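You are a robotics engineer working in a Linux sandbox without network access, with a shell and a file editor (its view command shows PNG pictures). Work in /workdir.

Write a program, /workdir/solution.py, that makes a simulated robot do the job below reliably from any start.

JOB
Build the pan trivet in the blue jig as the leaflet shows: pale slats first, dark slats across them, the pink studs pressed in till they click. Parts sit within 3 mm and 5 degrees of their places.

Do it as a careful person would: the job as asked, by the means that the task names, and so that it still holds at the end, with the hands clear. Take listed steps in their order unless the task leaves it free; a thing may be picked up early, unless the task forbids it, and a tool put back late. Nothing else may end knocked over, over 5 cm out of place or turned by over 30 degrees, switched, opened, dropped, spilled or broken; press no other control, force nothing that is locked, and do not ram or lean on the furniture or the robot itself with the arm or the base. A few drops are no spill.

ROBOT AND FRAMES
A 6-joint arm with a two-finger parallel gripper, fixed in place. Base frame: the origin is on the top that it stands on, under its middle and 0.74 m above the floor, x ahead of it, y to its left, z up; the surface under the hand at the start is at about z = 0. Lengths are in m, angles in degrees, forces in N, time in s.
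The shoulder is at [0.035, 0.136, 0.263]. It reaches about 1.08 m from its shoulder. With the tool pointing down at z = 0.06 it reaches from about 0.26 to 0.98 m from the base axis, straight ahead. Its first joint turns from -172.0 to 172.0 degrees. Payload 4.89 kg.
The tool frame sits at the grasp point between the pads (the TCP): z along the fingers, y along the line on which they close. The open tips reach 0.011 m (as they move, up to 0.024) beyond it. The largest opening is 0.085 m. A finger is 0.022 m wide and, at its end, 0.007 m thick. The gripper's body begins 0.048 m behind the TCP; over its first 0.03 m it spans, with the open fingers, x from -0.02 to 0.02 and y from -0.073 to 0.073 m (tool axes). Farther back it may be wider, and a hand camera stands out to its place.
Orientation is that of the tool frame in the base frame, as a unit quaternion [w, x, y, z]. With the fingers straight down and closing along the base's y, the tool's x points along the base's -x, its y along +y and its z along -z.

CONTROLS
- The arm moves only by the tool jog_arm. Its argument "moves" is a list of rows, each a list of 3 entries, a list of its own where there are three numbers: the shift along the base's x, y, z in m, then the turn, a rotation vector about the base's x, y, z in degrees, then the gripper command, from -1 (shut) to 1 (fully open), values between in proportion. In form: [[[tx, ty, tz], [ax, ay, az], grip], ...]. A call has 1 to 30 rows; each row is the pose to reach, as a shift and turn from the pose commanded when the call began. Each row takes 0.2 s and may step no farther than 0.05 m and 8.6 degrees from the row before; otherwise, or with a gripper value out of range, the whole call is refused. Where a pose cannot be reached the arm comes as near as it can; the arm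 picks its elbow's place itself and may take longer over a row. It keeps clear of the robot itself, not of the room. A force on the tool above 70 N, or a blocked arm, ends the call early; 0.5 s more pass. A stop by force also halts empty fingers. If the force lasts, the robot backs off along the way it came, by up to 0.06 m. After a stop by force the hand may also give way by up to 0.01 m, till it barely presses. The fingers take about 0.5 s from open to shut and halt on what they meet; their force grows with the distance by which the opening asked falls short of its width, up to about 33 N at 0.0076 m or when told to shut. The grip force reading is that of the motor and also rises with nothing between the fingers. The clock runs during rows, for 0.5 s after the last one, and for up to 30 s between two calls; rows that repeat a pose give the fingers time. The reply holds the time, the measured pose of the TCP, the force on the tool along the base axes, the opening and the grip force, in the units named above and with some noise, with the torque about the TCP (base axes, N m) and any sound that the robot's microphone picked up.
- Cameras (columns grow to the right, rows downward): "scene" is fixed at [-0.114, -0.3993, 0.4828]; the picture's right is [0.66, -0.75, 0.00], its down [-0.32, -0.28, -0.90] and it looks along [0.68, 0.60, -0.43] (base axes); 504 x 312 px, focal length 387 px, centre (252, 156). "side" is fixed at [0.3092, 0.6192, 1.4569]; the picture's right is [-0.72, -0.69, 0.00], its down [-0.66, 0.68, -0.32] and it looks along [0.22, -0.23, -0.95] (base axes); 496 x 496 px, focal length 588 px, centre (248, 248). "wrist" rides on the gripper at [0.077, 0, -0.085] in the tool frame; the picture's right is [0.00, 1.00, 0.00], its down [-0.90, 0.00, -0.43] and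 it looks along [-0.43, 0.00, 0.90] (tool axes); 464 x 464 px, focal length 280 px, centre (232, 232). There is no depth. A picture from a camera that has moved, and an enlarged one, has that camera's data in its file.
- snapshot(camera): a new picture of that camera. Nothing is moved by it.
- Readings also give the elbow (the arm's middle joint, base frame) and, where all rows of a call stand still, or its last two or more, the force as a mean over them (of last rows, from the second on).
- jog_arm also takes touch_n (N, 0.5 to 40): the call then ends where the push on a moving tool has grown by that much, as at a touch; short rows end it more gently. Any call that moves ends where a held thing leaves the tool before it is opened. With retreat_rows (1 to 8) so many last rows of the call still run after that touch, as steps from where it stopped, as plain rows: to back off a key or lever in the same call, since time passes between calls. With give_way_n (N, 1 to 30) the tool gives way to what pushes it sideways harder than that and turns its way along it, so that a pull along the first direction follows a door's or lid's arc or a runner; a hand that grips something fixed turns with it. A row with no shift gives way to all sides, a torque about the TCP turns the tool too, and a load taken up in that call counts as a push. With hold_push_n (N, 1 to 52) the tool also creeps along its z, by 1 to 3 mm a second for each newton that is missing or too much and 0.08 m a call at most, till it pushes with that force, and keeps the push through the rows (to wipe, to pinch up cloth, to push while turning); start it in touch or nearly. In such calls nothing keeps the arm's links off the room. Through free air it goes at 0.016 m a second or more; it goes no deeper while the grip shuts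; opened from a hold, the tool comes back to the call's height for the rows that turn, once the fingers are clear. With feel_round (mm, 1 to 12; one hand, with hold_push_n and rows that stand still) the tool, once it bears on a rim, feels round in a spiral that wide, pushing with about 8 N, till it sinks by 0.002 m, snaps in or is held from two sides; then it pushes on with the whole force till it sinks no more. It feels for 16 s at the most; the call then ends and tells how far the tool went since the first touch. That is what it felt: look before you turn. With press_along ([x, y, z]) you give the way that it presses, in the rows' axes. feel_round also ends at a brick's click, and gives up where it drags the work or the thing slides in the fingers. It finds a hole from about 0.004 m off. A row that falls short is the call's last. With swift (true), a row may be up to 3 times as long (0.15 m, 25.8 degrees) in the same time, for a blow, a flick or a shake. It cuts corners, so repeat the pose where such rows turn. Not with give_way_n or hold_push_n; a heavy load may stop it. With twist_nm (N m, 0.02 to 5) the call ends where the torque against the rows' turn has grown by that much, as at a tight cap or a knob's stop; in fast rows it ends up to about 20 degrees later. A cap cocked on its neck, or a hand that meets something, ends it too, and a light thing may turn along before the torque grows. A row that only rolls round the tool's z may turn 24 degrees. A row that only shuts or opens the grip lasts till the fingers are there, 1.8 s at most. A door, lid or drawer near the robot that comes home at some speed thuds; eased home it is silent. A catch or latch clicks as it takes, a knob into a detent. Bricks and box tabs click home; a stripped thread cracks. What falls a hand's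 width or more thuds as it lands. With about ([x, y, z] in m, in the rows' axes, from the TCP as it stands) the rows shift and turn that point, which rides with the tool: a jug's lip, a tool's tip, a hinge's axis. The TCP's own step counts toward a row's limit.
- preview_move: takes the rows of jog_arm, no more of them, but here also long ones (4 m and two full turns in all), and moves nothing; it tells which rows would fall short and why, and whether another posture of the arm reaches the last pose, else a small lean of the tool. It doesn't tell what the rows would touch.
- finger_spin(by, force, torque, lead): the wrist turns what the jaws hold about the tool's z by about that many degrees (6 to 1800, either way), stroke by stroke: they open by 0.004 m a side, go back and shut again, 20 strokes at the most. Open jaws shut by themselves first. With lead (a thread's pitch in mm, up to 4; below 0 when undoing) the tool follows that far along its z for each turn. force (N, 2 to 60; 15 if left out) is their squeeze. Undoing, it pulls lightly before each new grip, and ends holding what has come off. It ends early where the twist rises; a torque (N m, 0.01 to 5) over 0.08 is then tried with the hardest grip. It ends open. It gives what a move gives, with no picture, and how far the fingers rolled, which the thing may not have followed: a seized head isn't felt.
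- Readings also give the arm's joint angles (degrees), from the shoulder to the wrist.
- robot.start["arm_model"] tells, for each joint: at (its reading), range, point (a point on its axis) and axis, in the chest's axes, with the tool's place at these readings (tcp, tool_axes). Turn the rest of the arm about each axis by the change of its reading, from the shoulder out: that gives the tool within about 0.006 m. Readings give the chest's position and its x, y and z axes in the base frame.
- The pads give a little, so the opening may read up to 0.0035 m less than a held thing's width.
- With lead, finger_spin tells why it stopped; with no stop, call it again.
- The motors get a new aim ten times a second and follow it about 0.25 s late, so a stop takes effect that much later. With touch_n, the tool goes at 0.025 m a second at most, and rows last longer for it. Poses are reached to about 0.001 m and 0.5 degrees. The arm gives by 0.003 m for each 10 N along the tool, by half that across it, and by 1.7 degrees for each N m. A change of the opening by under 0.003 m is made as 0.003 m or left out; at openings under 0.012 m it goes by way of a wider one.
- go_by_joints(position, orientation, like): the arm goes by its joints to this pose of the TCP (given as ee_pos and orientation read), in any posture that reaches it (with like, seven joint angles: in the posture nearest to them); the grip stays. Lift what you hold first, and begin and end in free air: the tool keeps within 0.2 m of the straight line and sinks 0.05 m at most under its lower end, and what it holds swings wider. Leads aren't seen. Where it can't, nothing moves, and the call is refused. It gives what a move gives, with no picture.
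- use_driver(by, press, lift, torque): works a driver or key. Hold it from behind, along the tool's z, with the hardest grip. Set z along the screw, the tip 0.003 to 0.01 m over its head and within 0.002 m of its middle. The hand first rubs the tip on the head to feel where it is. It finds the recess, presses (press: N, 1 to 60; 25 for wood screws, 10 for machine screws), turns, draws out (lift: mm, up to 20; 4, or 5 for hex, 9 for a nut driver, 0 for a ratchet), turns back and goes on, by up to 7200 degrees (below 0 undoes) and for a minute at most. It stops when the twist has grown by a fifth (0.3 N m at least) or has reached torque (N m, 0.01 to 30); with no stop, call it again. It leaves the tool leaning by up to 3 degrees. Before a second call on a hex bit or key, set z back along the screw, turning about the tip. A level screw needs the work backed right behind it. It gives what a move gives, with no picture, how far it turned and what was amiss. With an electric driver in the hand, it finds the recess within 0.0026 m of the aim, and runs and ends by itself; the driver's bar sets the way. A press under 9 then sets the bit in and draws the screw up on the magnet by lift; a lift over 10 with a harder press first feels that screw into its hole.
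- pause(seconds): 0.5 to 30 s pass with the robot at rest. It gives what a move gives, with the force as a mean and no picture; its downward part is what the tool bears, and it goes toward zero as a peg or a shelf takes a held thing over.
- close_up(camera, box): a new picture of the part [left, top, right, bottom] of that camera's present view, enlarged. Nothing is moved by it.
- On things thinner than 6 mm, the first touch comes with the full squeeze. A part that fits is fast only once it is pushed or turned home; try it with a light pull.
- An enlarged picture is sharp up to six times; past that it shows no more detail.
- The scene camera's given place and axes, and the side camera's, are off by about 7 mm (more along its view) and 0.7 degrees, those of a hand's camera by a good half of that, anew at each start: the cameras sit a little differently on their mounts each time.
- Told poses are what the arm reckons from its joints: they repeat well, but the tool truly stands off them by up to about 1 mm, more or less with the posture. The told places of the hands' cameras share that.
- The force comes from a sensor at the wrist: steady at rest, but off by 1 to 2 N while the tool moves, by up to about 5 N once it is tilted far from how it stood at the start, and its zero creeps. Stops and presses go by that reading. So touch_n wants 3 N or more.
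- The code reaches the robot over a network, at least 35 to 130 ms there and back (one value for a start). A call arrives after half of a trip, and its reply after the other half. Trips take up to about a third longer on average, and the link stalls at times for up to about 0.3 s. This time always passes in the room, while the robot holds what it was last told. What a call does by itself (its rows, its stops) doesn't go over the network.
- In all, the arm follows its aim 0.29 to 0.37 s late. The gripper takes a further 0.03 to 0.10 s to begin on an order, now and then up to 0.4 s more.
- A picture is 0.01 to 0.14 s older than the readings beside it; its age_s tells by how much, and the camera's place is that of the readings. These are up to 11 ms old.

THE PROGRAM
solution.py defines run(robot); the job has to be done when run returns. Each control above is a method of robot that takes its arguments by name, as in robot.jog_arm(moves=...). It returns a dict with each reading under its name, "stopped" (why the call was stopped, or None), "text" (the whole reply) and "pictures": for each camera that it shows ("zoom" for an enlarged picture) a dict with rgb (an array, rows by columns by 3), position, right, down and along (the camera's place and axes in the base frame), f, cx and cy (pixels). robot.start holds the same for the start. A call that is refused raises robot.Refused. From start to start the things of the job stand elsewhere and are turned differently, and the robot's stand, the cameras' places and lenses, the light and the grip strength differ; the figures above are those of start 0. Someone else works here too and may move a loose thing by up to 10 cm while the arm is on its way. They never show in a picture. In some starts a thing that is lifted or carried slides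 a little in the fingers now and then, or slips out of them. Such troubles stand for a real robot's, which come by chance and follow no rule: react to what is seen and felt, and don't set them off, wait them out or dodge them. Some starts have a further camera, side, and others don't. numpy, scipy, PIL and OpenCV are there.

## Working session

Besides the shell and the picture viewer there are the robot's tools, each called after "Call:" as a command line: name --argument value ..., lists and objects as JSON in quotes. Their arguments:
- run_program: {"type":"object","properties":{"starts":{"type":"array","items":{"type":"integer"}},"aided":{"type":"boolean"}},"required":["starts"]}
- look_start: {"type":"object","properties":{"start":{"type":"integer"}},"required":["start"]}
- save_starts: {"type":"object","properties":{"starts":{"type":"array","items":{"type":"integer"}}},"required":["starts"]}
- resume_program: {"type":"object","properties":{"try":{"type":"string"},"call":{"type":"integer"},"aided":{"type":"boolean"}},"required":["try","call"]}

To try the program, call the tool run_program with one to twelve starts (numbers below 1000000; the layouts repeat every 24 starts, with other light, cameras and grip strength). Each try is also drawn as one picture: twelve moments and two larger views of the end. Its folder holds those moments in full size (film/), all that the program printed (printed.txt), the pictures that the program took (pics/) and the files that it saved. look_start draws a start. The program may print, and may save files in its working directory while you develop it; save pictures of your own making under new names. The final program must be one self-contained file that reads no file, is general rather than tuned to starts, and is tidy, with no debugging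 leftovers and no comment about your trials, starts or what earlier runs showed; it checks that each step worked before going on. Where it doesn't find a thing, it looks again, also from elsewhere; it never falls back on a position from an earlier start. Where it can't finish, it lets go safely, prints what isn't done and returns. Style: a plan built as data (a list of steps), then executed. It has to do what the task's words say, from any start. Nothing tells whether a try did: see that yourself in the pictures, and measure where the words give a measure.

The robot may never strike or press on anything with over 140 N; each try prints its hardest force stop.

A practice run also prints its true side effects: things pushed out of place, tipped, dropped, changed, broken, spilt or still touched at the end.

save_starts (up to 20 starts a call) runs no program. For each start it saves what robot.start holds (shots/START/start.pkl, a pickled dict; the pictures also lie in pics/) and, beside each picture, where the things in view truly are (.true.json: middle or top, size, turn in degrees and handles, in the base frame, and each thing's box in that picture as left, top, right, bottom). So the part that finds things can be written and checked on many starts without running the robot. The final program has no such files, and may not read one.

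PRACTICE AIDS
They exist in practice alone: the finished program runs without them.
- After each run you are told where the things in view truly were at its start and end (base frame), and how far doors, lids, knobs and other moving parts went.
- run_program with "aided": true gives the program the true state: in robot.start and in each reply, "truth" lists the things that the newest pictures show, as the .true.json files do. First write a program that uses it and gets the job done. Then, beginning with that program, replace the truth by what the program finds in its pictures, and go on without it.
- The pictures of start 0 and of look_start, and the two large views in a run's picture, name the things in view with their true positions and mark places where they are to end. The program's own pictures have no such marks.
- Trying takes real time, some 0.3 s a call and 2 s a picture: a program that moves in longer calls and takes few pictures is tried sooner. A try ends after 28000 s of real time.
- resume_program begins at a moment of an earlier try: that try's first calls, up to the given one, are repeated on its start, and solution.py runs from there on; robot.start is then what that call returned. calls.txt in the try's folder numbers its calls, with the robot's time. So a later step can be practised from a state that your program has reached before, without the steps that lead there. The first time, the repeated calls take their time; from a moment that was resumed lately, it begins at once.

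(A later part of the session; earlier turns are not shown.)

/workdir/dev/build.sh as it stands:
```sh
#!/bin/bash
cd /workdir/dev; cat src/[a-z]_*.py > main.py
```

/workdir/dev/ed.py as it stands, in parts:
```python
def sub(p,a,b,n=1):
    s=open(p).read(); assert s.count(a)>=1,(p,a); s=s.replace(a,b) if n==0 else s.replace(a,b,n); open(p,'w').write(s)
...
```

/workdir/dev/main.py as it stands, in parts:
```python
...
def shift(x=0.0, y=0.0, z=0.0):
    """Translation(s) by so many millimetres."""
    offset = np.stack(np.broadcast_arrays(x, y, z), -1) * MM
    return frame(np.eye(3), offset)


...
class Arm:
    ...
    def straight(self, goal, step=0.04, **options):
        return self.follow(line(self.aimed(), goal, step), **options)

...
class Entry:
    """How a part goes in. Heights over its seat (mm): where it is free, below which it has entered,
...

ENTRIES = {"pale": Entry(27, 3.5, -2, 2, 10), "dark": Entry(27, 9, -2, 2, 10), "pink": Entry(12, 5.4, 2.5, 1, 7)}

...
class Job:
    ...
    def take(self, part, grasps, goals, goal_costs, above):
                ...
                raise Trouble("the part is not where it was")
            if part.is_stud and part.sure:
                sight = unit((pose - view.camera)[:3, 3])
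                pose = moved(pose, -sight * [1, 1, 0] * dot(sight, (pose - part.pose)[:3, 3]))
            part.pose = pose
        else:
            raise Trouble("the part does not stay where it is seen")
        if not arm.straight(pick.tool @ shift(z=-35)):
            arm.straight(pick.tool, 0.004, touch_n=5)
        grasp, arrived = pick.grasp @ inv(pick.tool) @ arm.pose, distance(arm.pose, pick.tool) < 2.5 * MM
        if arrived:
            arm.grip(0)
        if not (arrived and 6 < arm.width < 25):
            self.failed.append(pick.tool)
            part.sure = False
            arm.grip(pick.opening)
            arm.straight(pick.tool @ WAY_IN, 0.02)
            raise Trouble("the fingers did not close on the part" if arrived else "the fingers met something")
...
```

```bash
cd /workdir; cat dev/src/b_arm.py dev/src/g_plan.py; cat dev/hooks.py; cat dev/ed.py
```

```text
# ---------------------------------------------------------------- the arm

SHOULDER = np.array([0.06, 0.0, 0.263])
UPPER_ARM, FOREARM, SIDE_STEP, WRIST_STEP, TOOL_LENGTH = 0.425, 0.392, 0.134, 0.1, 0.2421
JOINT_LIMITS = np.array([[-104, 160], [-25, 105], [12, 157], [-58, 265], [22, 158], [-171, 171]])
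POLE = Boxes.of((-120, -62, -203, -145, 60, 1000))
STAND = Boxes.of((-120, 155, -210, 140, 60, 100), (-20, 140, -50, 50, 0, 340), (10, 110, -80, 80, 0, 340)) + POLE
FULL_OPENING, LEAST_BEARING = 85.0, -75.0


def fingertip(opening):
    """How far the fingers reach beyond the TCP at this opening (mm)."""
    return np.interp(opening, [0, 20, 40, 60, 85], [23.7, 23.7, 22.5, 19.5, 11.0])


def hand_boxes(opening):
    """The hand in the tool frame, the camera last; the parts far from the fingertips are padded."""
    half, tip, wide = opening / 2, fingertip(opening), 62 + opening / 7
    finger = ((11, half, half + 7, -14, tip), (8, half, half + 14, -14, tip - 7),
              (20, min(half, 15), half + 14, -50, -15), (14, half, half + 32, -45, -16))
    return Boxes.of(*[(-x, x, s * y0, s * y1, z0, z1) for x, y0, y1, z0, z1 in finger for s in (-1, 1)],
                    (-20, 20, -half - 14, half + 14, -95, -46), (-15, 15, -wide, wide, -105, -42),
                    (-41, 41, -41, 41, -150, -80), (-57, -32, -19, 19, -125, -77), (32, 102, -18, 18, -120, -77))


def solve_arm(poses):
    """Joint angles (n, 6), whether each pose is in reach, and boxes round the arm's links."""
    tool = poses[:, :3, 2]
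    wrist = poses[:, :3, 3] - TOOL_LENGTH * tool - SHOULDER
    radius = length(wrist[:, :2])
    q1 = np.arctan2(wrist[:, 1], wrist[:, 0]) - np.arcsin(np.minimum(SIDE_STEP / radius, 1))
    out = np.stack([np.cos(q1), np.sin(q1), 0 * q1], 1)
    side = np.cross(UP, out)
    q5 = np.arccos(np.clip(dot(tool, side), -1, 1))
    step = unit(np.cross(tool, side))
    a, b = dot(wrist - WRIST_STEP * step, out), (wrist - WRIST_STEP * step)[:, 2]
    bend = (a * a + b * b - UPPER_ARM ** 2 - FOREARM ** 2) / (2 * UPPER_ARM * FOREARM)
    q3 = np.arccos(np.clip(bend, -1, 1))
    q2 = np.arctan2(a, b) - np.arctan2(FOREARM * np.sin(q3), UPPER_ARM + FOREARM * np.cos(q3))
    q4 = q2 + q3 + np.pi / 2 - np.arctan2(dot(step, out), step[:, 2])
    q6 = np.arctan2(-dot(poses[:, :3, 0], np.cross(tool, step)), -dot(poses[:, :3, 0], step))
    joints = np.degrees(np.stack([q1, q2, q3, q4, q5, q6], 1))
    in_reach = ((joints > JOINT_LIMITS[:, 0]) & (joints < JOINT_LIMITS[:, 1])).all(1) & (radius > SIDE_STEP + 0.03)
    upper = np.sin(q2)[:, None] * out + np.cos(q2)[:, None] * UP
    elbow = SHOULDER + UPPER_ARM * upper
    end = SHOULDER + a[:, None] * out + b[:, None] * UP
    links = [(elbow - 0.2 * upper + SIDE_STEP * side, upper, side, (0.29, 0.08, 0.075)),
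             ((elbow + end) / 2, unit(end - elbow), side, (0.25, 0.06, 0.06)),
             (end + 0.06 * side, side, step, (0.125, 0.065, 0.055)),
             (SHOULDER + wrist + 0.025 * tool, tool, step, (0.09, 0.06, 0.05))]
    frames = [frame(np.stack([x, y, np.cross(x, y)], -1), middle) for middle, x, y, _ in links]
    return joints, in_reach, Boxes(np.stack(frames, 1), np.array([link[3] for link in links]))


def clearance(poses, tool, obstacles):
    """The least gap of the tool's boxes and the arm's links at each pose; -1 where out of reach."""
    _, in_reach, links = solve_arm(poses)
    gaps = np.full(len(poses), -1.0)
    if in_reach.any():
        hand = tool.at(poses[in_reach])
        links = Boxes(links.frames[in_reach], links.halves)
        gaps[in_reach] = np.minimum((hand + links).gap(obstacles + POLE), (hand + links[2:]).gap(STAND.grown(8)))
    return gaps


def lean_and_spin(pose):
    """Splits an orientation into a lean away from straight down and a spin about the vertical."""
    axis = np.cross(-UP, pose[:3, 2])
    lean = unit(axis) * np.arctan2(length(axis), -pose[2, 2])
    return lean, heading(rotation(-lean) @ pose[:3, :3] @ DOWN[:3, :3])


def line(start, goal, step=0.04, swing=7.5):
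    """Poses along the straight way to the goal, spinning the way that the last joint allows."""
    (lean0, spin0), (lean1, spin1) = lean_and_spin(start), lean_and_spin(goal)
    change = np.diff(solve_arm(np.array([start, goal]))[0], axis=0)[0]
    spin = change[0] - change[5] + wrap(spin1 - spin0 - change[0] + change[5])
    turning = abs(spin) + np.degrees(length(lean1 - lean0))
    count = int(np.ceil(max(distance(start, goal) / step, turning / swing, 1)))
    t = np.arange(1, count + 1)[:, None] / count
    axes = rotation(lean0 + t * (lean1 - lean0)) @ (turn("z", spin0 + t[:, 0] * spin) @ DOWN)[:, :3, :3]
    return frame(axes, start[:3, 3] + t * (goal[:3, 3] - start[:3, 3]))


def route(start, goal, tool, obstacles, random):
    """Waypoints of a short free way between two poses, or None."""
    ends = np.array([start, goal])
    room = clearance(ends, tool, obstacles)
    count = 150
    between = start[:3, 3] + random.uniform(0, 1, (count, 1)) * (goal[:3, 3] - start[:3, 3])
    between += random.uniform([-0.2, -0.2, 0.0], [0.2, 0.2, 0.25], (count, 3)) * random.uniform(0.2, 1, (count, 1))
    halfway = line(start, goal, swing=3)
    upright = turn("z", np.array([lean_and_spin(p)[1] for p in halfway])) @ DOWN
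    turned = np.concatenate([halfway, upright])
    vias = np.concatenate([moved(ends, h * UP) for h in (0.03, 0.07, 0.14, 0.25)]
                          + [frame(turned[random.integers(len(turned), size=count), :3, :3], between)])
    nodes = np.concatenate([ends, vias[clearance(vias, tool, obstacles) > 0.02][:45]])
    joints = solve_arm(nodes)[0]
    cost = distance(nodes[:, None], nodes) + 0.001 * np.abs(joints[:, None] - joints).max(-1) + 0.02

    def is_free(i, j):
        poses = line(nodes[i], nodes[j], 0.012, 4)
        needed = np.full(len(poses), 0.015)
        for end, gap in zip(ends, room):
            needed = np.minimum(needed, min(gap - MM, 0.008) + 0.1 * distance(poses, end) if gap > -1 else
                                np.where(distance(poses, end) < 0.03, -2, 1))
        steps = np.diff(solve_arm(np.concatenate([nodes[[i]], poses]))[0], axis=0)
        return np.abs(steps).max() < 14 and (clearance(poses, tool, obstacles) > needed).all()

    free = set()
    for _ in range(250):
        total, before = dijkstra(cost, indices=0, return_predecessors=True)
        if not np.isfinite(total[1]):
            break
        way = [1]
        while way[0] != 0:
            way.insert(0, before[way[0]])
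        for leg in zip(way, way[1:]):
            if leg not in free and not is_free(*leg):
                cost[leg] = np.inf
                break
            free.add(leg)
        else:
            return nodes[way[1:]]
    return None


def bearing(pose):
    """The direction in which a pose lies, seen from the shoulder (degrees)."""
    x, y = (pose[:3, 3] - SHOULDER)[:2]
    return np.degrees(np.arctan2(y, x))


class Arm:
    """Moves the robot and keeps its latest readings."""

    def __init__(self, robot):
        self.robot = robot
        self.opening = FULL_OPENING
        self.clicks = 0
        self.note(robot.start)
        self.aim = self.pose[:3, :3]

    def note(self, reply):
        self.reply = reply
        w, x, y, z = reply["orientation"]
        self.pose = frame(Rotation.from_quat([x, y, z, w]).as_matrix(), np.array(reply["ee_pos"]))
        self.width = reply["gripper_width"] / MM
        heard = reply["text"].partition("heard:")[2].partition("\n")[0]
        self.clicks += "snap" in heard or "click" in heard

    def rows(self, poses):
        """The rows for these poses. The arm aims on a millimetre grid, so it shifts by whole ones."""
        shifts = np.round(poses[:, :3, 3] - self.pose[:3, 3], 3)
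        turns = np.degrees(rotation_vector(poses[:, :3, :3] @ self.aim.T))
        grip = float(np.clip(2 * self.opening / FULL_OPENING - 1, -1, 1))
        return [[s.tolist(), t.tolist(), grip] for s, t in zip(shifts, turns)]

    def follow(self, poses, **options):
        """Runs through the poses; returns why the arm stopped early, or None."""
        swept = np.cumsum(angle(np.concatenate([self.pose[None], poses[:-1]]), poses))
        count = min(29, np.searchsorted(swept, 170))
        rows = self.rows(poses[:count])
        self.note(self.robot.jog_arm(moves=rows + rows[-1:], **options))
        self.aim = poses[len(rows) - 1, :3, :3]
        if angle(self.aim, self.pose) > 0.8 or "now the measured one" in self.reply["text"]:
            self.aim = self.pose[:3, :3]
        if self.reply["stopped"] or count >= len(poses):
            return self.reply["stopped"]
        return self.follow(poses[count:], **options)

    def straight(self, goal, step=0.04, **options):
        return self.follow(line(self.aimed(), goal, step), **options)

    def aimed(self):
        """The tool's pose with the orientation that it was last told."""
        return frame(self.aim, self.pose[:3, 3])

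    def grip(self, opening):
        self.opening = opening
        self.follow(self.aimed()[None])

    def rise(self, millimetres, step=0.02):
        return self.straight(moved(self.aimed(), millimetres * MM * UP), step)

    def swing_to(self, direction):
        """Turns the whole arm about its first joint to this bearing, keeping off the pole."""
        degrees = max(direction, LEAST_BEARING) - bearing(self.pose)
        steps = np.linspace(0, degrees, int(abs(degrees) / 2.5) + 2)[1:]
        return self.follow(moved(turn("z", steps) @ moved(self.aimed(), -SHOULDER), SHOULDER))


# ---------------------------------------------------------------- the plan

PALE_SEATS = [Seat("pale", LONG, 0, y) for y in (0, 40, -40)] + [Seat("pale", SHORT, 0, y) for y in (80, -80)]
DARK_SEATS = [Seat("dark", LONG, x, 0) for x in (-40, 0, 40)] + [Seat("dark", SHORT, x, 0) for x in (-80, 80)]
STUD_SEATS = [Seat("pink", 0, x, y) for y in (60, -60) for x in (0, 40, -40)]


@dataclass(frozen=True)
class Step:
    """One step of the job. It counts as done while its seat, or else its name, is in the job's `done`."""
    name: str
    action: Callable
    seat: Seat = None
    needed_by_later_steps: bool = True
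    tries: int = 8

    @property
    def result(self):
        return self.seat or self.name

    def carry_out(self, job):
        self.action(job, *[self.seat] if self.seat else [])
        job.done.add(self.result)


PLAN = [Step("find the jig", Job.find_jig),
        Step("map the table", Job.map_room),
        Step(LISTED, Job.survey, tries=12),
        Step(CLEARED, Job.clear_jig, needed_by_later_steps=False, tries=12),
        *[Step(f"lay the {seat}", Job.lay_slat, seat) for seat in PALE_SEATS],
        Step("check the pale slats", Job.inspect),
        *[Step(f"lay the {seat}", Job.lay_slat, seat) for seat in DARK_SEATS],
        Step("check the dark slats", Job.inspect),
        *[Step(f"press in the {seat}", Job.press_in_stud, seat, needed_by_later_steps=False) for seat in STUD_SEATS],
        Step("check the trivet", Job.inspect)]


def next_step(job, failures):
    """The first step that is not done and has tries left, unless one that it needs has been given up."""
    for step in PLAN:
        if step.result not in job.done:
            if failures[step] < step.tries:
                return step
            if step.needed_by_later_steps:
                break
    return None


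def run(robot):
    """Works through the plan. After a trouble, or a fit with too little to go on, the table is looked over anew."""
    job, failures = Job(robot, PALE_SEATS + DARK_SEATS + STUD_SEATS), Counter()
    while step := next_step(job, failures):
        try:
            step.carry_out(job)
        except (Trouble, ValueError, robot.Refused) as trouble:
            print(f"{step.name}: {trouble}")
            failures[step] += 1
            job.done -= {LISTED, CLEARED}
    job.withdraw()
    left = [step.name for step in PLAN if step.result not in job.done]
    print("not done: " + "; ".join(left) if left else "the trivet is built")
# development hooks: logs pictures, fits and calls
import pickle,time,sys,traceback
import main as M
from main import *
np.set_printoptions(precision=1,suppress=True,linewidth=200)
LOG=[]; OUT=None; T0=time.time()
def say(*a): print(*a,file=OUT,flush=True)
def six(T): return np.r_[T[:3,3]*1000,np.degrees(rotation_vector(T[:3,:3]))]
def who(n=2): 
    f=sys._getframe(n); o=[]
    while f and len(o)<3:
        if f.f_code.co_filename.endswith('main.py') and f.f_code.co_name not in('follow','straight','<lambda>'): o.append(f.f_code.co_name)
        f=f.f_back
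    return '<'.join(o)
JOB=[None]
RESUME=None
def install():
    global OUT; OUT=open('trace.txt','w')
    J=M.Job; init=J.__init__
    def i2(s,*a):
        JOB[0]=s
        if not RESUME: return init(s,*a)
        run,call=RESUME; d=pickle.loads(pickle.load(open(f'/workdir/runs/{run}/states.pkl','rb'))[call]); CALLS[0]=call
        arm=M.Arm.__new__(M.Arm); arm.__dict__.update(d['arm'],robot=a[0]); s.__dict__.update(d,robot=a[0],arm=arm)
    J.__init__=i2
    vi=M.View.__init__
    def v2(s,eye,pic,p,w):
        vi(s,eye,pic,p,w); s.idx=len(LOG); LOG.append(dict(tag=who(),pic=pic,p=np.array(p),w=w,fits=[],truth=TRUTH[0]))
    M.View.__init__=v2
    tr=M.track
    def t2(views,part,*a,**k):
        P,q=tr(views,part,*a,**k); w=who()
        for v in views: LOG[v.idx]['fits'].append((part.colour,part.size,part.pose.copy(),P,q,w))
        if 'list_parts' not in w and not w.startswith(('locate_','inspect','fit_stud')): say('    track',views[0].idx,w,part.colour,part.size,'d',six(inv(part.pose)@P),'q%.2f'%q,'at',(inv(JOB[0].jig)@P)[:3,3]*1000)
        return P,q
    M.track=t2
    lh=J.look_in_hand
    def lh2(s):
        lh(s)
        if TRUTH[0] and s.held.is_stud:
            P=s.arm.pose@inv(s.grasp); mid=place(P,np.array([0,0,.001])); T=[t for t in TRUTH[0] if 'stud' in t['name']]
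            if T:
                t=min(T,key=lambda t:length(np.array(t['centre'])-mid)); R=s.jig[:3,:3]
                o='      TRUE-est stud (jig axes) %s tilt %s toolx %s'%((np.array(t['centre'])-mid)@R*1000,t.get('tilt'),s.arm.pose[:3,2]@R)
                D=[t for t in TRUTH[0] if 'long dark' in t['name']]
                for seat,p in s.built.items():
                    if seat.kind==('dark',210) and abs(place(inv(s.jig),mid)[0]*1000-seat.x)<10 and D:
                        t=min(D,key=lambda t:length(np.array(t['centre'])-p.pose[:3,3])); o+=' slat %s'%((np.array(t['centre'])-p.pose[:3,3])@R*1000)
                say(o)
    J.look_in_hand=lh2
    fo=M.Arm.follow
    def f2(s,poses,**kw):
        r=fo(s,poses,**kw); w=who()
        if r or kw or w.startswith('grip') or 'heard' in s.reply['text'] or w.startswith('rise<fit_stud'):
            say('    t%.0f'%s.reply['time_s'],w,'err',(s.pose-poses[-1])[:3,3]*1000,'F',np.array(s.reply['force']),'w%.1f'%s.width,(r or '')[:70],s.reply['text'].partition('heard:')[2].partition('\n')[0])
        return r
    M.Arm.follow=f2
    ch=J.choose
    def c2(s,part,*a,**k):
        t=time.time(); p=ch(s,part,*a,**k)
        if p is None: say('    choose None',part.colour,(inv(s.jig)@part.pose)[:3,3]*1000)
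        else: say('    choose',part.colour,'open',p.opening,'lean %.0f/%.0f'%(np.degrees(np.arccos(np.clip(-p.tool[2,2],-1,1))),np.degrees(np.arccos(np.clip(-(p.goal@p.grasp)[2,2],-1,1)))),'camup %.1f'%p.tool[2,0],'tip',place(p.grasp,np.array([0,0,.0237]))*1000,'t%.1f'%(time.time()-t))
        return p
    J.choose=c2
    lp=J.list_parts
    def l2(s,views):
        lp(s,views); say('    parts',[v.idx for v in views],' '.join('%s%d(%.0f,%.0f,%.0f)%d'%(p.colour[:2],p.size,*((inv(s.jig)@p.pose)[:3,3]*1000),p.sure) for p in s.loose))
    J.list_parts=l2
    tv=J.travel
    def tv2(s,goal):
        try: tv(s,goal)
        except M.Trouble as e:
            say('    TRAVEL',e,'goal',six(goal),'is',six(s.arm.pose),'ang %.1f'%angle(goal,s.arm.pose),'q',solve_arm(goal[None])[0][0],s.arm.reply['text'][:900].replace('\n',' | ')); raise
    J.travel=tv2
    def wrapex(ex):
        def ex2(s,p):
            r=ex(s,p); say('    examined',len(LOG)-1,p.kind,six(inv(s.jig)@p.pose),'z',p.pose[2,:3],p.sure,r); return r
        return ex2
    J.examine_stud=wrapex(J.examine_stud); J.examine_slat=wrapex(J.examine_slat)
    ins=J.inspect
    def in2(s):
        try: ins(s)
        finally: say('    inspect',len(LOG)-1,' '.join('%s(%.1f,%.1f)%.2f'%(c[:2],*(inv(P0)@P)[:2,3]*1000,q) for c,_,P0,P,q,w in LOG[-1]['fits']))
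    J.inspect=in2
    co=M.Step.carry_out
    def co2(st,job):
        say('STEP',st.name,'t%.0f real%.0f'%(job.arm.reply['time_s'],time.time()-T0),'call',CALLS[0])
        d=dict(job.__dict__); d.pop('robot'); d['views']=[]; d['arm']={k:v for k,v in job.arm.__dict__.items() if k!='robot'}; d['lens']={k:(v if k!='rgb' else v*0) for k,v in d['lens'].items()}
        STATES[CALLS[0]]=pickle.dumps(d)
        try: co(st,job)
        except Exception as e: say('TROUBLE',e,'call',CALLS[0]); raise
    M.Step.carry_out=co2
CALLS=[0]; TRUTH=[None]; STATES={}
class Count:
    def __init__(s,r): s.r=r
    def __getattr__(s,n):
        a=getattr(s.r,n)
        if n in('jog_arm','snapshot','close_up','pause','preview_move'):
            def f(**k):
                CALLS[0]+=1; r=a(**k); TRUTH[0]=r.get('truth'); return r
            return f
        return a
def run(robot):
    install()
    try: M.run(Count(robot))
    finally:
        j=JOB[0]; say('END t%.0f real%.0f'%(j.arm.reply['time_s'],time.time()-T0),'mount',six(inv(CAMERA)@j.eye.mount))
        pickle.dump(STATES,open('states.pkl','wb')); pickle.dump(LOG,open('log.pkl','wb')); pickle.dump(dict(jig=j.jig,mount=j.eye.mount,tint=j.eye.tint,room=(j.room.frames,j.room.halves),tall=(j.tall.frames,j.tall.halves)),open('state.pkl','wb'))
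def sub(p,a,b,n=1):
    s=open(p).read(); assert s.count(a)>=1,(p,a); s=s.replace(a,b) if n==0 else s.replace(a,b,n); open(p,'w').write(s)
def between(p,a,b,new):
    s=open(p).read(); i=s.index(a); j=s.index(b,i+1) if b else len(s); open(p,'w').write(s[:i]+new+s[j:])
A,B,C,D,GR,F,G=['/workdir/dev/src/'+n for n in('a_geom.py','b_arm.py','c_parts.py','d_vision.py','e_grasp.py','f_job.py','g_plan.py')]
```

```bash
cd /workdir; python3 dev/insstat.py 03 04 05; ls runs | tail -8; diff <(cat dev/final_v2.py) dev/main.py
```

```text
up 42 heights {(1.5): 2, (2.0): 8, (2.5): 8, (3.0): 7, (3.5): 5, (6.0): 3, (6.5): 3, (7.0): 4, (7.5): 2}
   felt 12 popped 0
      030_start27 0 h 6.6 w15  -> h 0.6 w15  it sank and bears again, or is h
      030_start28 0 h 7.0 w14  -> h 0.8 w15 
      030_start37 0 h 6.2 w14  -> h 0.9 w15 
      030_start38 15 h 7.3 w14  -> h 0.3 w15 
      031_start29 0 h 6.0 w15  -> h 0.9 w15 
      031_start33 0 h 6.9 w14  -> h 1.1 w15  it sank and bears again, or is h
      038_start1000 0 h 7.0 w15  -> h 1.5 w15  it sank and bears again, or is h
      038_start1016 0 h 6.6 w14  -> h 0.9 w15 
      038_start1044 15 h 6.5 w14  -> h 0.9 w15  it sank and bears again, or is h
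      044_start1022 0 h 6.0 w15  -> h 0.9 w15 
      048_start2015 0 h 7.3 w14  -> h 0.5 w15  it sank and bears again, or is h
      048_start2021 0 h 6.9 w15  -> h 0.2 w15  it sank and bears again, or is h
steep 145 heights {(2.0): 7, (2.5): 15, (3.0): 38, (3.5): 30, (4.0): 9, (4.5): 4, (5.5): 1, (6.0): 2, (6.5): 11, (7.0): 16, (7.5): 8, (8.0): 2, (8.5): 2}
   felt 40 popped 4
      030_start27 45 h 6.4 w15  -> h 2.1 w16 
      030_start28 45 h 7.4 w14  -> h 3.7 w15 
      030_start45 45 h 6.7 w14  -> h 1.8 w16 
      030_start47 52 h 6.5 w15  -> h 2.7 w15 
      031_start24 52 h 7.1 w15  -> h 2.4 w15 
      031_start25 45 h 6.8 w15  -> h 1.5 w16 
      031_start25 45 h 6.8 w14  -> h 2.6 w16  it sank and bears again, or is h
      031_start26 45 h 6.8 w15  -> h 2.1 w15  it sank and bears again, or is h
      031_start26 52 h 7.1 w15  -> h 2.4 w15  it sank and bears again, or is h
      031_start30 45 h 6.8 w15  -> h 3.5 w0  the held thing left the tool; th
      031_start33 52 h 7.2 w14  -> h 3.3 w15 
      031_start43 45 h 7.2 w14  -> h 2.0 w15  it sank and bears again, or is h
      031_start46 60 h 6.3 w15  -> h 2.4 w14 
      038_start1000 52 h 7.7 w15  -> h 2.8 w14  it sank and bears again, or is h
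      038_start1016 45 h 8.3 w15  -> h 2.9 w16  it sank and bears again, or is h
      038_start1043 45 h 6.8 w15  -> h 4.0 w15 
      038_start1044 45 h 7.2 w14  -> h 1.6 w16  it sank and bears again, or is h
      042_start1008 45 h 5.3 w0
      042_start1008 45 h 6.7 w15  -> h 1.1 w15 
      042_start1009 52 h 6.5 w14  -> h 2.7 w15 
      042_start1009 45 h 6.8 w15  -> h 2.5 w16 
      042_start1010 45 h 7.3 w15  -> h 3.8 w15  it sank and bears again, or is h
      042_start1010 45 h 8.2 w15  -> h 1.7 w15  it sank and bears again, or is h
      042_start1012 45 h 8.2 w14  -> h 4.1 w14 
      042_start1013 45 h 6.0 w14  -> h 2.9 w0 
      042_start1013 45 h 6.8 w15  -> h 1.3 w15  it sank and bears again, or is h
      043_start1011 45 h 6.5 w15  -> h 2.2 w15 
      043_start1011 45 h 6.8 w15  -> h 1.4 w16  it sank and bears again, or is h
      043_start1017 60 h 8.3 w15  -> h 2.6 w15  it sank and bears again, or is h
      043_start1029 45 h 7.4 w15  -> h 2.9 w16  it sank and bears again, or is h
      043_start1029 45 h 7.6 w15  -> h 2.7 w15  it sank and bears again, or is h
      043_start1029 45 h 7.7 w15  -> h 1.8 w15  it sank and bears again, or is h
      043_start1030 45 h 7.5 w15  -> h 2.7 w16 
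      044_start1018 45 h 7.1 w15  -> h 4.6 w15 
      044_start1018 45 h 7.3 w14  -> h 2.3 w16  it sank and bears again, or is h
      044_start1018 45 h 7.2 w15  -> h 2.2 w16  it sank and bears again, or is h
      048_start2015 52 h 6.4 w15  -> h 1.1 w15 
      048_start2021 45 h 6.7 w15  -> h 2.8 w15 
      055_start2015 45 h 5.9 w0
      055_start2016 45 h 6.7 w14  -> h 2.0 w16 
      055_start2016 45 h 6.9 w14  -> h 2.3 w16  it sank and bears again, or is h
      055_start2020 45 h 6.4 w15  -> h 4.5 w15 
flip 98 heights {(2.0): 1, (2.5): 14, (3.0): 22, (3.5): 21, (4.0): 10, (4.5): 5, (5.0): 2, (5.5): 6, (6.0): 5, (6.5): 5, (7.0): 2, (7.5): 3, (8.0): 1, (9.0): 1}
   felt 22 popped 5
      030_start28 45 h 5.5 w15  -> h 2.3 w16  it sank and bears again, or is h
      030_start37 52 h 7.0 w15  -> h 3.0 w15 
      031_start24 45 h 5.7 w14  -> h 2.6 w15 
      031_start24 45 h 6.2 w15  -> h 2.6 w16  it sank and bears again, or is h
      031_start29 52 h 7.9 w14  -> h 5.0 w15 
      031_start29 45 h 5.7 w15  -> h 2.6 w16  it sank and bears again, or is h
      031_start33 45 h 6.4 w14  -> h 1.8 w16  it sank and bears again, or is h
      031_start46 45 h 7.6 w14  -> h 2.4 w14  it sank and bears again, or is h
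      038_start1000 45 h 6.1 w15  -> h 2.7 w16  it sank and bears again, or is h
      038_start1001 45 h 5.5 w0
      038_start1043 45 h 6.0 w15  -> h 2.0 w16 
      043_start1017 45 h 6.3 w15  -> h 3.5 w15 
      043_start1029 45 h 6.4 w14  -> h 2.1 w15  it sank and bears again, or is h
      043_start1029 45 h 9.0 w15  -> h 2.8 w15  it sank and bears again, or is h
      043_start1030 60 h 6.2 w14  -> h 3.7 w15 
      044_start1015 45 h 5.6 w15  -> h 1.6 w16  it sank and bears again, or is h
      044_start1019 45 h 7.3 w14  -> h 3.7 w15 
      044_start1022 52 h 6.7 w15  -> h 2.2 w15 
      048_start2021 52 h 6.2 w14  -> h 3.3 w0  it sank and bears again, or is h
      048_start2021 45 h 7.2 w14  -> h 4.2 w0  it sank and bears again, or is h
      055_start2015 45 h 6.3 w14  -> h 2.1 w0  the held thing left the tool; th
      055_start2015 52 h 5.6 w14  -> h 3.7 w0  the force on the tool passed its
      055_start2020 45 h 7.3 w15  -> h 3.1 w16  it sank and bears again, or is h
053_start2021
054_start2021
055_start2005
055_start2014
055_start2015
055_start2016
055_start2020
055_start2021
1399c1399
<         The grasp is chosen again after a last look from the way in."""
---
>         The grasp is chosen again after a last look from the way in, which cannot tell how far off a stud is."""
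1415a1416,1418
>             if part.is_stud and part.sure:
>                 sight = unit((pose - view.camera)[:3, 3])
>                 pose = moved(pose, -sight * [1, 1, 0] * dot(sight, (pose - part.pose)[:3, 3]))
```

```bash
cd /workdir/dev; python3 - <<'E'
from ed import *
sub(F,'''        The grasp is chosen again after a last look from the way in, which cannot tell how far off a stud is."""''',
'''        The grasp is chosen again after a last look from the way in, which cannot tell how far off a stud is.
        A stud's head leaves little to hold, so the fingers go a millimetre further on it, or till they touch."""''')
sub(F,'''            arm.straight(pick.tool, 0.004, touch_n=5)
        grasp, arrived''','''            arm.straight(pick.tool @ shift(z=1.0 * part.is_stud), 0.004, touch_n=5)
        grasp, arrived''')
sub(F,'"pink": Entry(12, 5.4, 2.5, 1, 7)','"pink": Entry(12, 5.6, 2.5, 1, 7)')
E
./build.sh; python3 lint.py; cd ..; cat solution.py
```

```text
1781 lines; longest 120
['            print(f"{step.name}: {trouble}")', '    print("not done: " + "; ".join(left) if left else "the trivet is built")']
import sys; sys.path.insert(0,'/workdir/dev')
from hooks import run
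```

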